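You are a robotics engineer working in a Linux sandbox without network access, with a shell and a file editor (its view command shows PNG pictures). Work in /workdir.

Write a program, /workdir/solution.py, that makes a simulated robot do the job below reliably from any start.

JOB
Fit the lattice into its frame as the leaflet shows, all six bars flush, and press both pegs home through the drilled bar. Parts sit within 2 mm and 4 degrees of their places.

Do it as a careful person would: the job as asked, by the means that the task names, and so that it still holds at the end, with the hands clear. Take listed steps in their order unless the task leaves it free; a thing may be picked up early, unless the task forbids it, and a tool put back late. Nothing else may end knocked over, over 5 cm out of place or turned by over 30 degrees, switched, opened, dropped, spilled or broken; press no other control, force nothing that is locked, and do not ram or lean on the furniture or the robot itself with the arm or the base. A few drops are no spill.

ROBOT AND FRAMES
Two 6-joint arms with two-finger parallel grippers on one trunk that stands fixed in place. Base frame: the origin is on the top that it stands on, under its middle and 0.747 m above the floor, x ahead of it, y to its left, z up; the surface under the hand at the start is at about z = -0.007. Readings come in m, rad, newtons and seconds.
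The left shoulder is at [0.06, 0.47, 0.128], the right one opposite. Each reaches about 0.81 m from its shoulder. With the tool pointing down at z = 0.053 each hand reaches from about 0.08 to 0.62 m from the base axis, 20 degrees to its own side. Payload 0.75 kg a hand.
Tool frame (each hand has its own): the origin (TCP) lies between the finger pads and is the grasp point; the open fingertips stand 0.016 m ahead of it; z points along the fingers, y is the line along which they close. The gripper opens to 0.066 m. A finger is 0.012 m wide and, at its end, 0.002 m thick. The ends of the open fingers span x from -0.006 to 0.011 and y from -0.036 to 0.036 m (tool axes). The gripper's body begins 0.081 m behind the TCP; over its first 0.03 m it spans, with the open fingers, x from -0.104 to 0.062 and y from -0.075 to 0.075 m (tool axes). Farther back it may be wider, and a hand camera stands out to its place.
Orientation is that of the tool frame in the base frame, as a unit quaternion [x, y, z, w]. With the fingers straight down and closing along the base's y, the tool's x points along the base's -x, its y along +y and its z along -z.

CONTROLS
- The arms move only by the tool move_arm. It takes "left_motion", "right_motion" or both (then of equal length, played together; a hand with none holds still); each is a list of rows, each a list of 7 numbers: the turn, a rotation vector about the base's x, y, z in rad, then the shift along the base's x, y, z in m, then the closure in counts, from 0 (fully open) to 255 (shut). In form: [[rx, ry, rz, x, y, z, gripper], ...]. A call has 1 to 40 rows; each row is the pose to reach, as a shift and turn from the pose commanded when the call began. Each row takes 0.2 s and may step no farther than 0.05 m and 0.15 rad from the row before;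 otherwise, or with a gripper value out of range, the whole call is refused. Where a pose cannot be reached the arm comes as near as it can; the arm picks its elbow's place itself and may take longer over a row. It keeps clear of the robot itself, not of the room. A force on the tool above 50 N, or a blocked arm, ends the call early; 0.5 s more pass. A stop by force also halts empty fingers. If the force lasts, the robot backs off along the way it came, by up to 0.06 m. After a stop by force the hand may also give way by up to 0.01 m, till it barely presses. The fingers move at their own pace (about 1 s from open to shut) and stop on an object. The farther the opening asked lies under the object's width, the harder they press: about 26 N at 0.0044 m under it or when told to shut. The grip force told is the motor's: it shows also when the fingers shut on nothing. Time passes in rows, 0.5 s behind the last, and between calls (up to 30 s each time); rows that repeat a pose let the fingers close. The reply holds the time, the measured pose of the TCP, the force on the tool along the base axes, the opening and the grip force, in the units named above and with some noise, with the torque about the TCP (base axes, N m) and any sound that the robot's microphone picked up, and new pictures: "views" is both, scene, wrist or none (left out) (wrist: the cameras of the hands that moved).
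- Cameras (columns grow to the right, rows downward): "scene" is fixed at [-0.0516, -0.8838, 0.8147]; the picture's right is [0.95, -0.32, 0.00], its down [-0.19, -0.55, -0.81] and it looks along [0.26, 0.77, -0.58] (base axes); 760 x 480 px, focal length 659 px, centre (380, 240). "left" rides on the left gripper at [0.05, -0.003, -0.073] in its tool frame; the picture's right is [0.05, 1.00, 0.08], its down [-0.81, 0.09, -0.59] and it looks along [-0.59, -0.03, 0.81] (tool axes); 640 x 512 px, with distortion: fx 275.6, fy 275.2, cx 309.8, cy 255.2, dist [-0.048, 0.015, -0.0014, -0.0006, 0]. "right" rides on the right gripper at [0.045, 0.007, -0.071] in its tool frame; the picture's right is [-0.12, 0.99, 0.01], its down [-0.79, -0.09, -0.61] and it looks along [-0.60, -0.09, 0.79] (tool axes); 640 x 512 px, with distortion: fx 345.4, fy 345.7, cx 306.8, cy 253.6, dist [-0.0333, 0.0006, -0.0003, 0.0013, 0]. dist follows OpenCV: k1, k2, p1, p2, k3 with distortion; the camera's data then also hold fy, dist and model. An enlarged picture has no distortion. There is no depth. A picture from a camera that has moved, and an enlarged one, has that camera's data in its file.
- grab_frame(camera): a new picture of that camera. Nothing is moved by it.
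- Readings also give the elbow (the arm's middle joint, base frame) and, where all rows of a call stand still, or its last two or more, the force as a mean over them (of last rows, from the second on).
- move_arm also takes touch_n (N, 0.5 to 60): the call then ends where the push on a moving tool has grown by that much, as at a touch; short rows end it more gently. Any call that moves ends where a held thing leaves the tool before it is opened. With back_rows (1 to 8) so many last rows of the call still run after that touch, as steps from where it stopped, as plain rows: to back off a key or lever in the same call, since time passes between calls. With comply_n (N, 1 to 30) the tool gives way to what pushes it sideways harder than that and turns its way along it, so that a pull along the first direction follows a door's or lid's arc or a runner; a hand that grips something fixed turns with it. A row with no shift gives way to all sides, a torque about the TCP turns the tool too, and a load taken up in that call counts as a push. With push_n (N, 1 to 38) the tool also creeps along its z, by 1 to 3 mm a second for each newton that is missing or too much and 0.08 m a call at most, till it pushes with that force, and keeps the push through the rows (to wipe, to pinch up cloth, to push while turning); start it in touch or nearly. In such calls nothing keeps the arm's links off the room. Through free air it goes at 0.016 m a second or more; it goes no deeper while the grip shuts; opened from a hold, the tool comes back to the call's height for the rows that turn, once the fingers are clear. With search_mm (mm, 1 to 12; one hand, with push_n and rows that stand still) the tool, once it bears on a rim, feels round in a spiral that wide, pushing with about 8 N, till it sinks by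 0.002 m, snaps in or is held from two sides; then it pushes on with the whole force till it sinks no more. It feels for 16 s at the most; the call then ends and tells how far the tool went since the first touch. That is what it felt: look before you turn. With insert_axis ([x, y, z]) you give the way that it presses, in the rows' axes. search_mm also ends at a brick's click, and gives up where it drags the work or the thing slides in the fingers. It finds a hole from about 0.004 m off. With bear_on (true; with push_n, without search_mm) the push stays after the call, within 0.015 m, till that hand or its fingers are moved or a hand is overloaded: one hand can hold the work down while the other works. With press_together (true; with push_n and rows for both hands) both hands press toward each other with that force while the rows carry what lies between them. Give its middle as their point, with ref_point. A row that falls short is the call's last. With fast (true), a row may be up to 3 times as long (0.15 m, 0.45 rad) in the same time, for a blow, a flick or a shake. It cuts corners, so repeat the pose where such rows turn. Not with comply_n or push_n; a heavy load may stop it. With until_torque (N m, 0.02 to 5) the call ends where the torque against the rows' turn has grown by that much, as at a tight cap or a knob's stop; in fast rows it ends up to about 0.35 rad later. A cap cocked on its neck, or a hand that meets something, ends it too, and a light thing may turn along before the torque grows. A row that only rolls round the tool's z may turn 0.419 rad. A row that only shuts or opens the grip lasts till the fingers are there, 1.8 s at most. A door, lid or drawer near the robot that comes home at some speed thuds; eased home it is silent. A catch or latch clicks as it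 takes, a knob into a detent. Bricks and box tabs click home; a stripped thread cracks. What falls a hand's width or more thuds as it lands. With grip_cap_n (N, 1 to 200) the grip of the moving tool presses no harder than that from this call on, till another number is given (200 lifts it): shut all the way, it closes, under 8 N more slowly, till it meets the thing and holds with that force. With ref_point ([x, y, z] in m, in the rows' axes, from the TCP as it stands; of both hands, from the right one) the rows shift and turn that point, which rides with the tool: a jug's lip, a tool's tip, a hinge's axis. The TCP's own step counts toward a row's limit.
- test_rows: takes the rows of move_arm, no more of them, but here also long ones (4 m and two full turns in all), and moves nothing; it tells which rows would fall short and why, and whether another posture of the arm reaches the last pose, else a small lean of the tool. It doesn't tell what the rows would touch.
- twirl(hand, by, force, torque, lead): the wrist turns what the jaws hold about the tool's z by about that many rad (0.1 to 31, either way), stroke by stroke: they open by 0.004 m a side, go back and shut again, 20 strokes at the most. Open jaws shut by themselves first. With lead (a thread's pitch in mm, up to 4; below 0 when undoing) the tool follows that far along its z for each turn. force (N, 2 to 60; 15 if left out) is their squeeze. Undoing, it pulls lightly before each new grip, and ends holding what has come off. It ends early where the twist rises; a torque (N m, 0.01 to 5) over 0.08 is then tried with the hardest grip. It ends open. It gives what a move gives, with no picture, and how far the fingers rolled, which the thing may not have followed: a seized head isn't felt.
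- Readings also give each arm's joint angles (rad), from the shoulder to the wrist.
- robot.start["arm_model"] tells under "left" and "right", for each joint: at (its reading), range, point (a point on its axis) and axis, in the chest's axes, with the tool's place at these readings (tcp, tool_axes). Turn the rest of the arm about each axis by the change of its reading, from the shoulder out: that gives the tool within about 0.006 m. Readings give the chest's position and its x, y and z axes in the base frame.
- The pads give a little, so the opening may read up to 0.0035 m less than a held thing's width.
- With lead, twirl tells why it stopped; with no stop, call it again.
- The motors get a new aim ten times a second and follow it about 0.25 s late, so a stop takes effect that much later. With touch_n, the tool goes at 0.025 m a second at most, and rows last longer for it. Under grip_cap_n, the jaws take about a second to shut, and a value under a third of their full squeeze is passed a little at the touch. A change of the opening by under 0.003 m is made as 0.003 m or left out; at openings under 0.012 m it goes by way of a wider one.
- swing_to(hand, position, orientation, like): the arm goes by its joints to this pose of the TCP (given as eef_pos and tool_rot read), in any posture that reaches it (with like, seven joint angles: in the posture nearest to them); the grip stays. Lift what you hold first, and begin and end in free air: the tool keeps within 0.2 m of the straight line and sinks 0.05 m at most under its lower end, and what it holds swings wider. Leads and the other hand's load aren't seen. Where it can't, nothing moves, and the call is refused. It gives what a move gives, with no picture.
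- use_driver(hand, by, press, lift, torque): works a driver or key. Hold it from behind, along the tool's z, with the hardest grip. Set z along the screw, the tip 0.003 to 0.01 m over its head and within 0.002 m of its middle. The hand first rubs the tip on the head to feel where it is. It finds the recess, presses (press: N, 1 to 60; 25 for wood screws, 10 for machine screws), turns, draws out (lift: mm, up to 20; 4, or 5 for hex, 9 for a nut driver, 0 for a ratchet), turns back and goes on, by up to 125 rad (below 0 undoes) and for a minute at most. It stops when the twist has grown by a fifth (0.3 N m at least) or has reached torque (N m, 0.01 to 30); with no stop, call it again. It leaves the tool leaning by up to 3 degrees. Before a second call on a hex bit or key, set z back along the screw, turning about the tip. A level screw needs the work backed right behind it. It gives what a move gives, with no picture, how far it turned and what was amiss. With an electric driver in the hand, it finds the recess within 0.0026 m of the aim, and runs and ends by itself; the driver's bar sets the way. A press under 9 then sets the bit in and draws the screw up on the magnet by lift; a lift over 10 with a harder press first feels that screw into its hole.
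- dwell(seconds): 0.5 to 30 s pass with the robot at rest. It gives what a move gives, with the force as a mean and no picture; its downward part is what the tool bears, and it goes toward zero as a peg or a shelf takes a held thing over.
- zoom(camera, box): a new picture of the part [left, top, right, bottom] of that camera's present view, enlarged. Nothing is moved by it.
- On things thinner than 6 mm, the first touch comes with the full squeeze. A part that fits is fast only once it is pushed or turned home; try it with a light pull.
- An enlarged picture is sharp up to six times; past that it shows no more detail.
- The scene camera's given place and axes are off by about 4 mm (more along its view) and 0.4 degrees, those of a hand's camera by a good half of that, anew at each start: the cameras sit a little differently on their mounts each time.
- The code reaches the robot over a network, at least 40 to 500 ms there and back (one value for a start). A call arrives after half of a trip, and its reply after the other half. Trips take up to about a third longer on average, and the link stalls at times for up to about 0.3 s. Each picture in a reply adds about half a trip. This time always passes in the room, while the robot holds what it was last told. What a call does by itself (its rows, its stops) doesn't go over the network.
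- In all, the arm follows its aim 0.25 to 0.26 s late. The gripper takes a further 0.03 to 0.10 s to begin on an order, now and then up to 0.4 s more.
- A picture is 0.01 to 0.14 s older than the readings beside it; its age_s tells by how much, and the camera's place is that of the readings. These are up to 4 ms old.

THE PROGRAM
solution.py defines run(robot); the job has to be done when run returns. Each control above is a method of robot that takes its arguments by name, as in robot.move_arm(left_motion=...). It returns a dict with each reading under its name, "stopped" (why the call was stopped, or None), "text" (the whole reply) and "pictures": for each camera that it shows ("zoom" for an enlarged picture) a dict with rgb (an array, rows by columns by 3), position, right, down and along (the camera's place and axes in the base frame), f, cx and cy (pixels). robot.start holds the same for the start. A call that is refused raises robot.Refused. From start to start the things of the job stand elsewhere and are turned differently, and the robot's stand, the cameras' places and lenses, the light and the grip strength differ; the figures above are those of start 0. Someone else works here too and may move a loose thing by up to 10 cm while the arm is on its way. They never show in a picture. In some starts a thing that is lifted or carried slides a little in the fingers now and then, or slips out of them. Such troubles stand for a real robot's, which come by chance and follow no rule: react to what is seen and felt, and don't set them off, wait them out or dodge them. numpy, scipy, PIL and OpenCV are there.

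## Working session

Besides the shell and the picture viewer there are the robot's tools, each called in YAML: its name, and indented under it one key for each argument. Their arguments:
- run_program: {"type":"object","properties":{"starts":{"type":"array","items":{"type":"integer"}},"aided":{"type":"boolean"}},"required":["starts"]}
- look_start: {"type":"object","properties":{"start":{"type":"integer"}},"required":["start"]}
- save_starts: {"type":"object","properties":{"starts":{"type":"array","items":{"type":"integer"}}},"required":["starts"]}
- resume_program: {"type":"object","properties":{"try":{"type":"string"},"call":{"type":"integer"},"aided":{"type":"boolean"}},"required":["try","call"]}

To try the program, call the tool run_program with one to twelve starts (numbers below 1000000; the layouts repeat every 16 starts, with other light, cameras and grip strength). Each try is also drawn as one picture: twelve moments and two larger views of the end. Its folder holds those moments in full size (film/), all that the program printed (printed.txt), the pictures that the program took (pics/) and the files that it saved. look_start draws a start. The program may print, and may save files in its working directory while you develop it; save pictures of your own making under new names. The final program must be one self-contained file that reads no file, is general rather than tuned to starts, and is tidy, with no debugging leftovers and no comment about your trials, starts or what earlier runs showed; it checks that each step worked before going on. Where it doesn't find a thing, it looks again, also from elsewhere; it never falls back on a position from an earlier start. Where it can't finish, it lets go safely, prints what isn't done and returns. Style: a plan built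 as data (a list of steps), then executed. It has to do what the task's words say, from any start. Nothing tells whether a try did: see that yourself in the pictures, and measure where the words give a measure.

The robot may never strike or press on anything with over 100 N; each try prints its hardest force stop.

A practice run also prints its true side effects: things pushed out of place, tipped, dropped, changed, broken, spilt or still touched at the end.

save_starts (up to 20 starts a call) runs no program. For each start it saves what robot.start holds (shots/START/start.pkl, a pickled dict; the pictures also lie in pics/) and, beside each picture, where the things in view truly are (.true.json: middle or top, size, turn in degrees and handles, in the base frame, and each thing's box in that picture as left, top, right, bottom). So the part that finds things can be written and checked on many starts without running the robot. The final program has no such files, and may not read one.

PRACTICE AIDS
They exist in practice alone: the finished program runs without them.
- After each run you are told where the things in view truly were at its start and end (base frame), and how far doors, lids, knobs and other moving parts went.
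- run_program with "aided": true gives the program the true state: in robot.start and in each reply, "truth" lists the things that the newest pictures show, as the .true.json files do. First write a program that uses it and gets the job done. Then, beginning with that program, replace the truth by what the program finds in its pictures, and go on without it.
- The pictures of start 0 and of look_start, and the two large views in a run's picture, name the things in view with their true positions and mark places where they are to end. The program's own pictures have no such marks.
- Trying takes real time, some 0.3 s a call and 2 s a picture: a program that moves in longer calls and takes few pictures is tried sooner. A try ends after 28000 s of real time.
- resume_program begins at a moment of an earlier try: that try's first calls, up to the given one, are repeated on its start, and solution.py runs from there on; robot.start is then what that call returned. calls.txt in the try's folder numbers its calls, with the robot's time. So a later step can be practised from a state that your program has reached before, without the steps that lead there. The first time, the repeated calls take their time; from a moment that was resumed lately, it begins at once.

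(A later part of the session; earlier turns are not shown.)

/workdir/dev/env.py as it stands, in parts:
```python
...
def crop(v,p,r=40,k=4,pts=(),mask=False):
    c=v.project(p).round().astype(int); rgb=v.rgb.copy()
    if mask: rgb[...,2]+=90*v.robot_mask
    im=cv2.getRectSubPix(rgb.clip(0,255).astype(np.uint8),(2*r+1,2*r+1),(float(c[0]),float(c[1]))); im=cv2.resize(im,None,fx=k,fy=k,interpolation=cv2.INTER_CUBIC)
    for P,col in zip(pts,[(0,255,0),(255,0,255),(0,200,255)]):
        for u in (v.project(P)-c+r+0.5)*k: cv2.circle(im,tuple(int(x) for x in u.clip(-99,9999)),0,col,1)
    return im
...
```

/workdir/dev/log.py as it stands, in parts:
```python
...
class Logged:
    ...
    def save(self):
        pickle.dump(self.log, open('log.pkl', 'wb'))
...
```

run_program:
  starts: [200,201,202,203,204,205,206,207,208,209,210,211]

```text
start 200: the program ran to its end; ended at 500 s after 189 calls; force stops 0; side effects: none; picture: runs/066_start200/film.png
truly, at the start (base frame, m): lattice frame middle [0.299, -0.107, 0.009], turned -107.0 degrees; pale lattice bar middle [0.331, 0.063, 0.009], turned -3.0 degrees; pale lattice bar middle [0.255, 0.251, 0.009], turned 149.0 degrees; pale lattice bar middle [0.354, -0.444, 0.009], turned 163.0 degrees; brown lattice bar middle [0.302, -0.303, 0.009], turned 167.0 degrees; drilled lattice bar middle [0.407, 0.112, 0.009], turned 175.0 degrees; brown lattice bar middle [0.249, -0.333, 0.009], turned -9.0 degrees; dark peg middle [0.494, 0.219, 0.025], turned 176.0 degrees; peg block middle [0.474, 0.223, 0.008], turned -12.0 degrees; lattice leaflet middle [0.584, -0.208, 0.128], turned -97.0 degrees; brass spacer middle [0.223, -0.5, 0.009], turned -84.0 degrees; brass spacer middle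 [0.277, -0.512, 0.009], turned -142.0 degrees
truly, at the end (base frame, m): lattice frame middle [0.294, -0.101, 0.009], turned -106.0 degrees; pale lattice bar middle [0.294, -0.101, 0.009], turned -17.0 degrees; pale lattice bar middle [0.31, -0.048, 0.009], turned 163.0 degrees; pale lattice bar middle [0.278, -0.154, 0.009], turned 163.0 degrees; brown lattice bar middle [0.241, -0.085, 0.009], turned -106.0 degrees; drilled lattice bar middle [0.294, -0.101, 0.009], turned 74.0 degrees; brown lattice bar middle [0.347, -0.116, 0.009], turned 74.0 degrees; dark peg middle [0.325, 0.007, 0.016], turned 63.0 degrees; dark peg middle [0.262, -0.208, 0.017], turned 89.0 degrees; brass spacer middle [0.277, -0.512, 0.009], turned -142.0 degrees; red wedge middle [0.309, 0.532, 0.026], turned -43.0 degrees; brass spacer middle [0.223, -0.5, 0.009], turned -84.0 degrees; dowel block middle [0.258, 0.6, 0.008], turned 16.0 degrees; short rail blank middle [0.155, -0.643, 0.009], turned -108.0 degrees; guide bar middle [0.364, -0.725, 0.006], turned -89.0 degrees; peg block middle [0.473, 0.223, 0.008], turned -12.0 degrees
All steps are done.

start 201: the program ran to its end; ended at 511 s after 193 calls; force stops 0; side effects: none; picture: runs/066_start201/film.png
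truly, at the start (base frame, m): lattice frame middle [0.301, 0.058, 0.005], turned -76.0 degrees; pale lattice bar middle [0.281, 0.204, 0.005], turned 10.0 degrees; pale lattice bar middle [0.372, -0.266, 0.005], turned -166.0 degrees; pale lattice bar middle [0.246, 0.307, 0.005], turned 7.0 degrees; brown lattice bar middle [0.257, -0.132, 0.005], turned 22.0 degrees; drilled lattice bar middle [0.326, 0.27, 0.005], turned -163.0 degrees; brown lattice bar middle [0.319, -0.189, 0.005], turned -162.0 degrees; dark peg middle [0.336, 0.433, 0.02], turned 35.0 degrees; dark peg middle [0.371, 0.45, 0.02], turned 148.0 degrees; brass spacer middle [0.434, -0.349, 0.005], turned -40.0 degrees; lattice leaflet middle [0.554, 0.067, 0.124], turned -74.0 degrees; brass spacer middle [0.3, -0.386, 0.005], turned -48.0 degrees; guide bar middle [0.532, -0.495, 0.001], turned -89.0 degrees; short rail blank middle [0.29, -0.546, 0.005], turned -73.0 degrees; peg block middle [0.353, 0.442, 0.003], turned 26.0 degrees; drill jig leaflet middle [0.698, -0.471, 0.124], turned -78.0 degrees
truly, at the end (base frame, m): lattice frame middle [0.302, 0.058, 0.005], turned -76.0 degrees; pale lattice bar middle [0.302, 0.058, 0.005], turned 14.0 degrees; pale lattice bar middle [0.315, 0.007, 0.005], turned -166.0 degrees; pale lattice bar middle [0.29, 0.109, 0.005], turned 14.0 degrees; brown lattice bar middle [0.353, 0.07, 0.005], turned 104.0 degrees; drilled lattice bar middle [0.302, 0.058, 0.005], turned 104.0 degrees; brown lattice bar middle [0.251, 0.045, 0.005], turned -76.0 degrees; dark peg middle [0.327, -0.045, 0.012], turned -6.0 degrees; dark peg middle [0.277, 0.162, 0.012], turned 172.0 degrees; brass spacer middle [0.3, -0.386, 0.005], turned -48.0 degrees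; short rail blank middle [0.29, -0.546, 0.005], turned -73.0 degrees; brass spacer middle [0.434, -0.349, 0.005], turned -40.0 degrees; guide bar middle [0.532, -0.495, 0.001], turned -89.0 degrees; bush block middle [0.468, -0.75, 0.004], turned 12.0 degrees
All steps are done.

start 202: the program ran to its end; ended at 567 s after 200 calls; force stops 0; side effects: none; picture: runs/066_start202/film.png
truly, at the start (base frame, m): lattice frame middle [0.318, -0.022, 0.007], turned -82.0 degrees; pale lattice bar middle [0.372, 0.428, 0.007], turned 171.0 degrees; pale lattice bar middle [0.36, 0.265, 0.007], turned -170.0 degrees; pale lattice bar middle [0.321, -0.312, 0.007], turned -178.0 degrees; brown lattice bar middle [0.372, 0.197, 0.007], turned 28.0 degrees; drilled lattice bar middle [0.385, -0.202, 0.007], turned 171.0 degrees; brown lattice bar middle [0.294, -0.26, 0.007], turned 3.0 degrees; dark peg middle [0.4, 0.327, 0.024], turned 161.0 degrees; dark peg middle [0.443, 0.328, 0.024], turned 141.0 degrees; peg block middle [0.422, 0.327, 0.006], turned 1.0 degrees; lattice leaflet middle [0.616, 0.002, 0.121], turned -87.0 degrees; brass spacer middle [0.372, -0.367, 0.006], turned -94.0 degrees; brass spacer middle [0.437, -0.367, 0.006], turned -76.0 degrees
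truly, at the end (base frame, m): lattice frame middle [0.32, -0.024, 0.007], turned -82.0 degrees; pale lattice bar middle [0.312, 0.033, 0.007], turned -172.0 degrees; pale lattice bar middle [0.32, -0.024, 0.007], turned -172.0 degrees; pale lattice bar middle [0.328, -0.082, 0.007], turned -172.0 degrees; brown lattice bar middle [0.377, -0.016, 0.007], turned 98.0 degrees; drilled lattice bar middle [0.32, -0.024, 0.007], turned -82.0 degrees; brown lattice bar middle [0.262, -0.033, 0.007], turned 98.0 degrees; dark peg middle [0.303, 0.092, 0.015], turned 166.0 degrees; short rail blank middle [0.233, -0.561, 0.007], turned -95.0 degrees; brass spacer middle [0.372, -0.367, 0.006], turned -94.0 degrees; brass spacer middle [0.437, -0.367, 0.006], turned -76.0 degrees; peg block middle [0.422, 0.326, 0.006], turned 2.0 degrees; dowel block middle [0.116, 0.628, 0.006], turned 13.0 degrees; guide bar middle [0.491, -0.562, 0.003], turned -74.0 degrees
Trying to fit the third pale bar: the pale bar is not where it was
All steps are done.

start 203: the program ran to its end; ended at 629 s after 200 calls; force stops 0; side effects: none; picture: runs/066_start203/film.png
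truly, at the start (base frame, m): lattice frame middle [0.255, 0.029, 0.007], turned -74.0 degrees; pale lattice bar middle [0.26, 0.197, 0.007], turned 13.0 degrees; pale lattice bar middle [0.388, -0.239, 0.007], turned -177.0 degrees; pale lattice bar middle [0.278, -0.211, 0.007], turned -172.0 degrees; brown lattice bar middle [0.205, -0.149, 0.007], turned 12.0 degrees; drilled lattice bar middle [0.194, 0.253, 0.007], turned -169.0 degrees; brown lattice bar middle [0.288, 0.35, 0.007], turned -163.0 degrees; dark peg middle [0.073, 0.309, 0.022], turned 164.0 degrees; dark peg middle [0.113, 0.3, 0.022], turned -143.0 degrees; lattice leaflet middle [0.558, 0.076, 0.135], turned -85.0 degrees; brass spacer middle [0.403, -0.292, 0.006], turned -114.0 degrees; peg block middle [0.093, 0.304, 0.005], turned -13.0 degrees; brass spacer middle [0.237, -0.354, 0.006], turned -29.0 degrees
truly, at the end (base frame, m): lattice frame middle [0.256, 0.031, 0.007], turned -75.0 degrees; pale lattice bar middle [0.241, 0.084, 0.007], turned 15.0 degrees; pale lattice bar middle [0.27, -0.022, 0.007], turned -165.0 degrees; pale lattice bar middle [0.256, 0.031, 0.007], turned -165.0 degrees; brown lattice bar middle [0.202, 0.017, 0.007], turned 105.0 degrees; drilled lattice bar middle [0.256, 0.031, 0.007], turned 105.0 degrees; brown lattice bar middle [0.309, 0.045, 0.007], turned 105.0 degrees; dark peg middle [0.226, 0.139, 0.015], turned -172.0 degrees; short rail blank middle [0.25, -0.514, 0.007], turned -67.0 degrees; brass spacer middle [0.237, -0.354, 0.006], turned -29.0 degrees; brass spacer middle [0.403, -0.292, 0.006], turned -114.0 degrees; peg block middle [0.093, 0.304, 0.005], turned -13.0 degrees; guide bar middle [0.483, -0.508, 0.003], turned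 -97.0 degrees; drill jig leaflet middle [0.644, -0.513, 0.135], turned -82.0 degrees; bush block middle [0.396, -0.777, 0.006], turned 8.0 degrees
Trying to fit the second pale bar: the pale bar is not where it was
All steps are done.

start 204: the program ran to its end; ended at 527 s after 211 calls; force stops 0; side effects: none; picture: runs/066_start204/film.png
truly, at the start (base frame, m): lattice frame middle [0.251, 0.0, 0.004], turned 93.0 degrees; pale lattice bar middle [0.507, -0.277, 0.004], turned -164.0 degrees; pale lattice bar middle [0.33, -0.194, 0.004], turned 7.0 degrees; pale lattice bar middle [0.177, 0.267, 0.004], turned 7.0 degrees; brown lattice bar middle [0.278, 0.153, 0.004], turned 178.0 degrees; drilled lattice bar middle [0.261, 0.228, 0.004], turned -164.0 degrees; brown lattice bar middle [0.354, -0.235, 0.004], turned 13.0 degrees; dark peg middle [0.235, 0.354, 0.019], turned -133.0 degrees; dark peg middle [0.273, 0.341, 0.019], turned 44.0 degrees; lattice leaflet middle [0.559, 0.053, 0.135], turned -81.0 degrees; peg block middle [0.254, 0.348, 0.002], turned -19.0 degrees; brass spacer middle [0.388, -0.416, 0.003], turned -89.0 degrees; brass spacer middle [0.295, -0.45, 0.003], turned -79.0 degrees
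truly, at the end (base frame, m): lattice frame middle [0.252, 0.005, 0.004], turned 94.0 degrees; pale lattice bar middle [0.256, -0.05, 0.004], turned -176.0 degrees; pale lattice bar middle [0.252, 0.005, 0.004], turned 4.0 degrees; pale lattice bar middle [0.248, 0.059, 0.004], turned 4.0 degrees; brown lattice bar middle [0.307, 0.008, 0.004], turned 94.0 degrees; drilled lattice bar middle [0.252, 0.004, 0.004], turned 94.0 degrees; brown lattice bar middle [0.197, 0.0, 0.004], turned 94.0 degrees; dark peg middle [0.26, -0.106, 0.011], turned -179.0 degrees; dark peg middle [0.243, 0.115, 0.011], turned 10.0 degrees; brass spacer middle [0.295, -0.45, 0.003], turned -79.0 degrees; peg block middle [0.252, 0.351, 0.002], turned -21.0 degrees; brass spacer middle [0.388, -0.416, 0.003], turned -89.0 degrees; red wedge middle [0.216, 0.634, 0.021], turned -54.0 degrees; short rail blank middle [0.285, -0.64, 0.004], turned -85.0 degrees; trial dowel middle [0.07, 0.62, 0.021], turned -78.0 degrees; trial dowel middle [0.034, 0.612, 0.021], turned -78.0 degrees
All steps are done.

start 205: the program ran to its end; ended at 616 s after 215 calls; force stops 0; side effects: none; picture: runs/066_start205/film.png
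truly, at the start (base frame, m): lattice frame middle [0.344, -0.08, 0.003], turned -98.0 degrees; pale lattice bar middle [0.353, 0.131, 0.003], turned 178.0 degrees; pale lattice bar middle [0.378, -0.255, 0.003], turned 178.0 degrees; pale lattice bar middle [0.372, 0.167, 0.003], turned -2.0 degrees; brown lattice bar middle [0.342, 0.079, 0.003], turned -5.0 degrees; drilled lattice bar middle [0.28, -0.391, 0.003], turned 167.0 degrees; brown lattice bar middle [0.227, -0.31, 0.003], turned 3.0 degrees; dark peg middle [0.302, 0.256, 0.018], turned 55.0 degrees; dark peg middle [0.336, 0.233, 0.018], turned 121.0 degrees; peg block middle [0.319, 0.244, 0.001], turned -33.0 degrees; brass spacer middle [0.363, -0.46, 0.002], turned -145.0 degrees; brass spacer middle [0.279, -0.438, 0.002], turned -56.0 degrees; lattice leaflet middle [0.633, -0.138, 0.132], turned -96.0 degrees; guide bar middle [0.38, -0.647, -0.001], turned -102.0 degrees
truly, at the end (base frame, m): lattice frame middle [0.338, -0.08, 0.003], turned -98.0 degrees; pale lattice bar middle [0.338, -0.08, 0.003], turned 172.0 degrees; pale lattice bar middle [0.331, -0.134, 0.003], turned 172.0 degrees; pale lattice bar middle [0.346, -0.026, 0.003], turned -8.0 degrees; brown lattice bar middle [0.284, -0.073, 0.003], turned -98.0 degrees; drilled lattice bar middle [0.338, -0.08, 0.003], turned -98.0 degrees; brown lattice bar middle [0.392, -0.088, 0.003], turned 82.0 degrees; dark peg middle [0.353, 0.03, 0.01], turned 77.0 degrees; brass spacer middle [0.279, -0.438, 0.002], turned -56.0 degrees; trial dowel middle [0.302, 0.541, 0.019], turned -107.0 degrees; trial dowel middle [0.267, 0.551, 0.019], turned -107.0 degrees; trial dowel middle [0.233, 0.562, 0.019], turned -107.0 degrees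; brass spacer middle [0.363, -0.46, 0.002], turned -145.0 degrees; trial dowel middle [0.312, 0.576, 0.019], turned -107.0 degrees; trial dowel middle [0.278, 0.586, 0.019], turned -107.0 degrees; dowel block middle [0.272, 0.569, 0.002], turned -17.0 degrees
Trying to fit the second pale bar: the pale bar is not where it was
All steps are done.

start 206: the program ran to its end; ended at 595 s after 204 calls; force stops 0; side effects: none; picture: runs/066_start206/film.png
truly, at the start (base frame, m): lattice frame middle [0.205, 0.001, 0.007], turned 6.0 degrees; pale lattice bar middle [0.309, 0.179, 0.007], turned 1.0 degrees; pale lattice bar middle [0.328, 0.239, 0.007], turned 11.0 degrees; pale lattice bar middle [0.291, -0.293, 0.007], turned -162.0 degrees; brown lattice bar middle [0.282, 0.305, 0.007], turned 12.0 degrees; drilled lattice bar middle [0.341, -0.153, 0.007], turned 7.0 degrees; brown lattice bar middle [0.204, -0.218, 0.007], turned 14.0 degrees; dark peg middle [0.268, 0.381, 0.023], turned 40.0 degrees; dark peg middle [0.31, 0.378, 0.023], turned 102.0 degrees; peg block middle [0.289, 0.38, 0.005], turned -4.0 degrees; lattice leaflet middle [0.588, 0.036, 0.127], turned -85.0 degrees; brass spacer middle [0.274, -0.348, 0.007], turned -93.0 degrees; brass spacer middle [0.336, -0.345, 0.007], turned -74.0 degrees
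truly, at the end (base frame, m): lattice frame middle [0.207, -0.002, 0.007], turned 7.0 degrees; pale lattice bar middle [0.207, -0.002, 0.007], turned -83.0 degrees; pale lattice bar middle [0.263, 0.005, 0.007], turned -83.0 degrees; pale lattice bar middle [0.151, -0.009, 0.007], turned -83.0 degrees; brown lattice bar middle [0.2, 0.054, 0.007], turned 7.0 degrees; drilled lattice bar middle [0.207, -0.002, 0.007], turned 7.0 degrees; brown lattice bar middle [0.214, -0.058, 0.007], turned 7.0 degrees; dark peg middle [0.32, 0.013, 0.014], turned 47.0 degrees; dark peg middle [0.094, -0.017, 0.015], turned -8.0 degrees; peg block middle [0.286, 0.381, 0.005], turned -4.0 degrees; brass spacer middle [0.274, -0.348, 0.007], turned -93.0 degrees; brass spacer middle [0.336, -0.345, 0.007], turned -74.0 degrees; short rail blank middle [0.293, -0.586, 0.006], turned -90.0 degrees; guide bar middle [0.489, -0.556, 0.002], turned -95.0 degrees; drill jig leaflet middle [0.648, -0.542, 0.127], turned -85.0 degrees; bush block middle [0.387, -0.793, 0.006], turned 5.0 degrees
Trying to fit the second pale bar: the pale bar is not where it was
All steps are done.

start 207: the program ran to its end; ended at 621 s after 210 calls; force stops 0; side effects: none; picture: runs/066_start207/film.png
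truly, at the start (base frame, m): lattice frame middle [0.221, 0.021, 0.003], turned 95.0 degrees; pale lattice bar middle [0.275, 0.185, 0.003], turned 1.0 degrees; pale lattice bar middle [0.229, 0.23, 0.003], turned 11.0 degrees; pale lattice bar middle [0.435, 0.408, 0.003], turned 171.0 degrees; brown lattice bar middle [0.337, -0.298, 0.003], turned -6.0 degrees; drilled lattice bar middle [0.311, -0.151, 0.003], turned 172.0 degrees; brown lattice bar middle [0.303, -0.23, 0.003], turned 9.0 degrees; dark peg middle [0.352, 0.307, 0.02], turned -40.0 degrees; dark peg middle [0.384, 0.334, 0.02], turned 57.0 degrees; lattice leaflet middle [0.557, 0.042, 0.117], turned -85.0 degrees; peg block middle [0.368, 0.321, 0.002], turned 40.0 degrees; brass spacer middle [0.304, -0.373, 0.004], turned -48.0 degrees; brass spacer middle [0.251, -0.39, 0.004], turned -113.0 degrees
truly, at the end (base frame, m): lattice frame middle [0.222, 0.019, 0.003], turned 92.0 degrees; pale lattice bar middle [0.224, -0.038, 0.003], turned 2.0 degrees; pale lattice bar middle [0.222, 0.019, 0.003], turned 2.0 degrees; pale lattice bar middle [0.22, 0.076, 0.003], turned -178.0 degrees; brown lattice bar middle [0.165, 0.017, 0.003], turned 92.0 degrees; drilled lattice bar middle [0.221, 0.019, 0.003], turned -88.0 degrees; brown lattice bar middle [0.278, 0.021, 0.003], turned 92.0 degrees; dark peg middle [0.217, 0.133, 0.011], turned 75.0 degrees; brass spacer middle [0.251, -0.39, 0.004], turned -113.0 degrees; brass spacer middle [0.304, -0.373, 0.004], turned -48.0 degrees; peg block middle [0.367, 0.323, 0.002], turned 39.0 degrees; short rail blank middle [0.208, -0.634, 0.002], turned -57.0 degrees; red wedge middle [0.209, 0.682, 0.021], turned -131.0 degrees; guide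 bar middle [0.451, -0.574, 0.0], turned -88.0 degrees; drill jig leaflet middle [0.607, -0.546, 0.117], turned -85.0 degrees; dowel block middle [0.02, 0.684, 0.003], turned 27.0 degrees
Trying to fit the first pale bar: the left arm stopped: stopped in row 6 (left hand): the held thing left the tool; the commanded pose is now the measured one
All steps are done.

start 208: the program ran to its end; ended at 529 s after 205 calls; force stops 0; side effects: none; picture: runs/066_start208/film.png
truly, at the start (base frame, m): lattice frame middle [0.301, 0.055, 0.004], turned -91.0 degrees; pale lattice bar middle [0.205, 0.239, 0.004], turned 23.0 degrees; pale lattice bar middle [0.256, -0.146, 0.004], turned 175.0 degrees; pale lattice bar middle [0.269, -0.096, 0.004], turned -1.0 degrees; brown lattice bar middle [0.307, 0.315, 0.004], turned 4.0 degrees; drilled lattice bar middle [0.189, -0.224, 0.004], turned 2.0 degrees; brown lattice bar middle [0.282, 0.52, 0.004], turned -24.0 degrees; dark peg middle [0.195, 0.376, 0.018], turned 122.0 degrees; dark peg middle [0.232, 0.367, 0.018], turned -95.0 degrees; lattice leaflet middle [0.542, 0.03, 0.124], turned -87.0 degrees; peg block middle [0.213, 0.372, 0.002], turned -14.0 degrees; red wedge middle [0.283, 0.737, 0.022], turned -111.0 degrees; brass spacer middle [0.317, -0.294, 0.005], turned -135.0 degrees; brass spacer middle [0.195, -0.323, 0.005], turned -114.0 degrees; dowel block middle [0.084, 0.725, 0.004], turned 56.0 degrees
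truly, at the end (base frame, m): lattice frame middle [0.294, 0.048, 0.004], turned -93.0 degrees; pale lattice bar middle [0.296, 0.1, 0.004], turned -3.0 degrees; pale lattice bar middle [0.291, -0.004, 0.004], turned 177.0 degrees; pale lattice bar middle [0.294, 0.048, 0.004], turned -3.0 degrees; brown lattice bar middle [0.345, 0.046, 0.004], turned -93.0 degrees; drilled lattice bar middle [0.294, 0.048, 0.004], turned 87.0 degrees; brown lattice bar middle [0.242, 0.051, 0.004], turned -93.0 degrees; dark peg middle [0.299, 0.153, 0.011], turned 113.0 degrees; peg block middle [0.211, 0.373, 0.002], turned -14.0 degrees; brass spacer middle [0.195, -0.323, 0.005], turned -114.0 degrees; brass spacer middle [0.317, -0.294, 0.005], turned -135.0 degrees; guide bar middle [0.412, -0.486, 0.0], turned -104.0 degrees; short rail blank middle [0.186, -0.601, 0.003], turned -124.0 degrees; drill jig leaflet middle [0.575, -0.534, 0.124], turned -90.0 degrees; red wedge middle [0.283, 0.737, 0.022], turned -111.0 degrees; dowel block middle [0.084, 0.725, 0.004], turned 56.0 degrees
Trying to fit the first brown bar: the brown bar is not where it was
All steps are done.

start 209: the program ran to its end; ended at 615 s after 212 calls; force stops 0; side effects: none; picture: runs/066_start209/film.png
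truly, at the start (base frame, m): lattice frame middle [0.248, 0.004, 0.002], turned -95.0 degrees; pale lattice bar middle [0.29, 0.164, 0.002], turned 1.0 degrees; pale lattice bar middle [0.284, 0.236, 0.002], turned 10.0 degrees; pale lattice bar middle [0.214, -0.246, 0.002], turned -171.0 degrees; brown lattice bar middle [0.234, -0.19, 0.002], turned 7.0 degrees; drilled lattice bar middle [0.441, 0.405, 0.002], turned -171.0 degrees; brown lattice bar middle [0.288, -0.322, 0.002], turned -11.0 degrees; dark peg middle [0.384, 0.331, 0.018], turned 115.0 degrees; dark peg middle [0.425, 0.34, 0.018], turned -25.0 degrees; lattice leaflet middle [0.571, -0.005, 0.128], turned -91.0 degrees; peg block middle [0.404, 0.336, 0.0], turned 13.0 degrees; brass spacer middle [0.356, -0.392, 0.002], turned -143.0 degrees; brass spacer middle [0.239, -0.386, 0.002], turned -35.0 degrees
truly, at the end (base frame, m): lattice frame middle [0.25, 0.005, 0.002], turned -95.0 degrees; pale lattice bar middle [0.25, 0.005, 0.002], turned -5.0 degrees; pale lattice bar middle [0.255, 0.061, 0.002], turned -5.0 degrees; pale lattice bar middle [0.245, -0.05, 0.002], turned 175.0 degrees; brown lattice bar middle [0.194, 0.01, 0.002], turned 85.0 degrees; drilled lattice bar middle [0.25, 0.005, 0.002], turned 85.0 degrees; brown lattice bar middle [0.306, 0.001, 0.002], turned 85.0 degrees; dark peg middle [0.24, -0.107, 0.01], turned 65.0 degrees; dark peg middle [0.259, 0.118, 0.01], turned -10.0 degrees; brass spacer middle [0.239, -0.386, 0.002], turned -35.0 degrees; brass spacer middle [0.356, -0.392, 0.002], turned -143.0 degrees; peg block middle [0.404, 0.335, 0.0], turned 13.0 degrees; short rail blank middle [0.206, -0.618, 0.002], turned -117.0 degrees; red wedge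 middle [0.305, 0.661, 0.019], turned -135.0 degrees; guide bar middle [0.409, -0.618, -0.002], turned -99.0 degrees; dowel block middle [0.091, 0.675, 0.001], turned 25.0 degrees
Trying to fit the second brown bar: the right arm stopped: stopped in row 11 (right hand): the held thing left the tool; the commanded pose is now the measured one
All steps are done.

start 210: the program ran to its end; ended at 625 s after 228 calls; force stops 0; side effects: none; picture: runs/066_start210/film.png
truly, at the start (base frame, m): lattice frame middle [0.251, 0.013, 0.008], turned -72.0 degrees; pale lattice bar middle [0.22, 0.18, 0.008], turned 18.0 degrees; pale lattice bar middle [0.412, -0.248, 0.008], turned -175.0 degrees; pale lattice bar middle [0.31, -0.179, 0.008], turned 9.0 degrees; brown lattice bar middle [0.203, 0.233, 0.008], turned 22.0 degrees; drilled lattice bar middle [0.301, -0.131, 0.008], turned 14.0 degrees; brown lattice bar middle [0.065, 0.272, 0.008], turned -176.0 degrees; dark peg middle [0.206, 0.359, 0.024], turned -152.0 degrees; dark peg middle [0.246, 0.363, 0.024], turned -109.0 degrees; lattice leaflet middle [0.552, 0.051, 0.136], turned -77.0 degrees; peg block middle [0.226, 0.361, 0.006], turned 6.0 degrees; brass spacer middle [0.297, -0.304, 0.007], turned -90.0 degrees; brass spacer middle [0.389, -0.32, 0.007], turned -124.0 degrees
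truly, at the end (base frame, m): lattice frame middle [0.248, 0.015, 0.008], turned -74.0 degrees; pale lattice bar middle [0.233, 0.067, 0.008], turned 16.0 degrees; pale lattice bar middle [0.264, -0.038, 0.008], turned -164.0 degrees; pale lattice bar middle [0.249, 0.015, 0.008], turned 16.0 degrees; brown lattice bar middle [0.196, -0.001, 0.008], turned -74.0 degrees; drilled lattice bar middle [0.249, 0.015, 0.008], turned 106.0 degrees; brown lattice bar middle [0.301, 0.03, 0.008], turned 106.0 degrees; dark peg middle [0.279, -0.091, 0.015], turned -175.0 degrees; dark peg middle [0.217, 0.121, 0.015], turned -142.0 degrees; peg block middle [0.226, 0.363, 0.006], turned 5.0 degrees; brass spacer middle [0.297, -0.304, 0.007], turned -90.0 degrees; short rail blank middle [0.263, -0.595, 0.008], turned -95.0 degrees; brass spacer middle [0.389, -0.32, 0.007], turned -124.0 degrees; guide bar middle [0.476, -0.517, 0.004], turned -78.0 degrees; dowel block middle [-0.039, 0.619, 0.006], turned 27.0 degrees; drill jig leaflet middle [0.677, -0.487, 0.136], turned -76.0 degrees
Trying to fit the third pale bar: the pale bar is not where it was
Trying to fit the first brown bar: the left arm stopped: stopped in row 4 (left hand): the held thing left the tool; the commanded pose is now the measured one
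All steps are done.

start 211: the program ran to its end; ended at 608 s after 205 calls; force stops 0; side effects: none; picture: runs/066_start211/film.png
truly, at the start (base frame, m): lattice frame middle [0.317, -0.006, 0.007], turned -77.0 degrees; pale lattice bar middle [0.28, -0.187, 0.007], turned -166.0 degrees; pale lattice bar middle [0.418, -0.249, 0.007], turned 13.0 degrees; pale lattice bar middle [0.298, 0.222, 0.007], turned -164.0 degrees; brown lattice bar middle [0.291, 0.157, 0.007], turned -162.0 degrees; drilled lattice bar middle [0.154, 0.241, 0.007], turned -174.0 degrees; brown lattice bar middle [0.46, -0.197, 0.007], turned 10.0 degrees; dark peg middle [0.298, 0.322, 0.023], turned 45.0 degrees; dark peg middle [0.337, 0.338, 0.023], turned 135.0 degrees; brass spacer middle [0.379, -0.327, 0.006], turned -83.0 degrees; lattice leaflet middle [0.585, 0.108, 0.133], turned -79.0 degrees; peg block middle [0.317, 0.33, 0.005], turned 22.0 degrees
truly, at the end (base frame, m): lattice frame middle [0.315, -0.002, 0.007], turned -77.0 degrees; pale lattice bar middle [0.315, -0.002, 0.007], turned -167.0 degrees; pale lattice bar middle [0.328, -0.058, 0.007], turned 13.0 degrees; pale lattice bar middle [0.302, 0.053, 0.007], turned -167.0 degrees; brown lattice bar middle [0.37, 0.01, 0.007], turned 103.0 degrees; drilled lattice bar middle [0.315, -0.002, 0.007], turned 103.0 degrees; brown lattice bar middle [0.26, -0.016, 0.007], turned 103.0 degrees; dark peg middle [0.289, 0.11, 0.015], turned 20.0 degrees; brass spacer middle [0.379, -0.327, 0.006], turned -83.0 degrees; short rail blank middle [0.283, -0.619, 0.007], turned -88.0 degrees; brass spacer middle [0.445, -0.322, 0.006], turned -108.0 degrees; guide bar middle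 [0.582, -0.586, 0.003], turned -73.0 degrees
Trying to fit the second pale bar: the pale bar is not where it was
All steps are done.
```

```bash
cd /workdir && cat > dev/last.py <<'EOF'
import sys,glob
from PIL import Image,ImageDraw
runs=sys.argv[1:]; n=len(runs); cols=3; S=Image.new('RGB',(640*cols,512*((n+cols-1)//cols)))
for i,r in enumerate(runs):
    f=sorted(glob.glob(f'runs/{r}/pics/*.png'),key=lambda f:int(f.split('/')[-1].split('_')[0]))[-1]
    S.paste(Image.open(f).convert('RGB').crop((60,0,560,400)).resize((640,512),Image.BICUBIC),(640*(i%cols),512*(i//cols)))
    ImageDraw.Draw(S).text((640*(i%cols)+4,512*(i//cols)+4),r,fill='yellow')
S.save('v/m.png')
EOF
python3 dev/last.py 066_start202 066_start203 066_start205 066_start207 066_start208 066_start211; for s in 202 203 205 207 208 211; do echo $s $(grep -ci "snap\|click" runs/066_start$s/calls.txt); done; ls runs/066_start202; tail -3 runs/066_start202/calls.txt | cut -c1-300
```

```text
202 0
203 0
205 0
207 0
208 0
211 0
calls.txt
film
film.png
pics
printed.txt
solution.py
198 559.0 s move_arm
199 562.7 s move_arm
200 566.5 s move_arm
```

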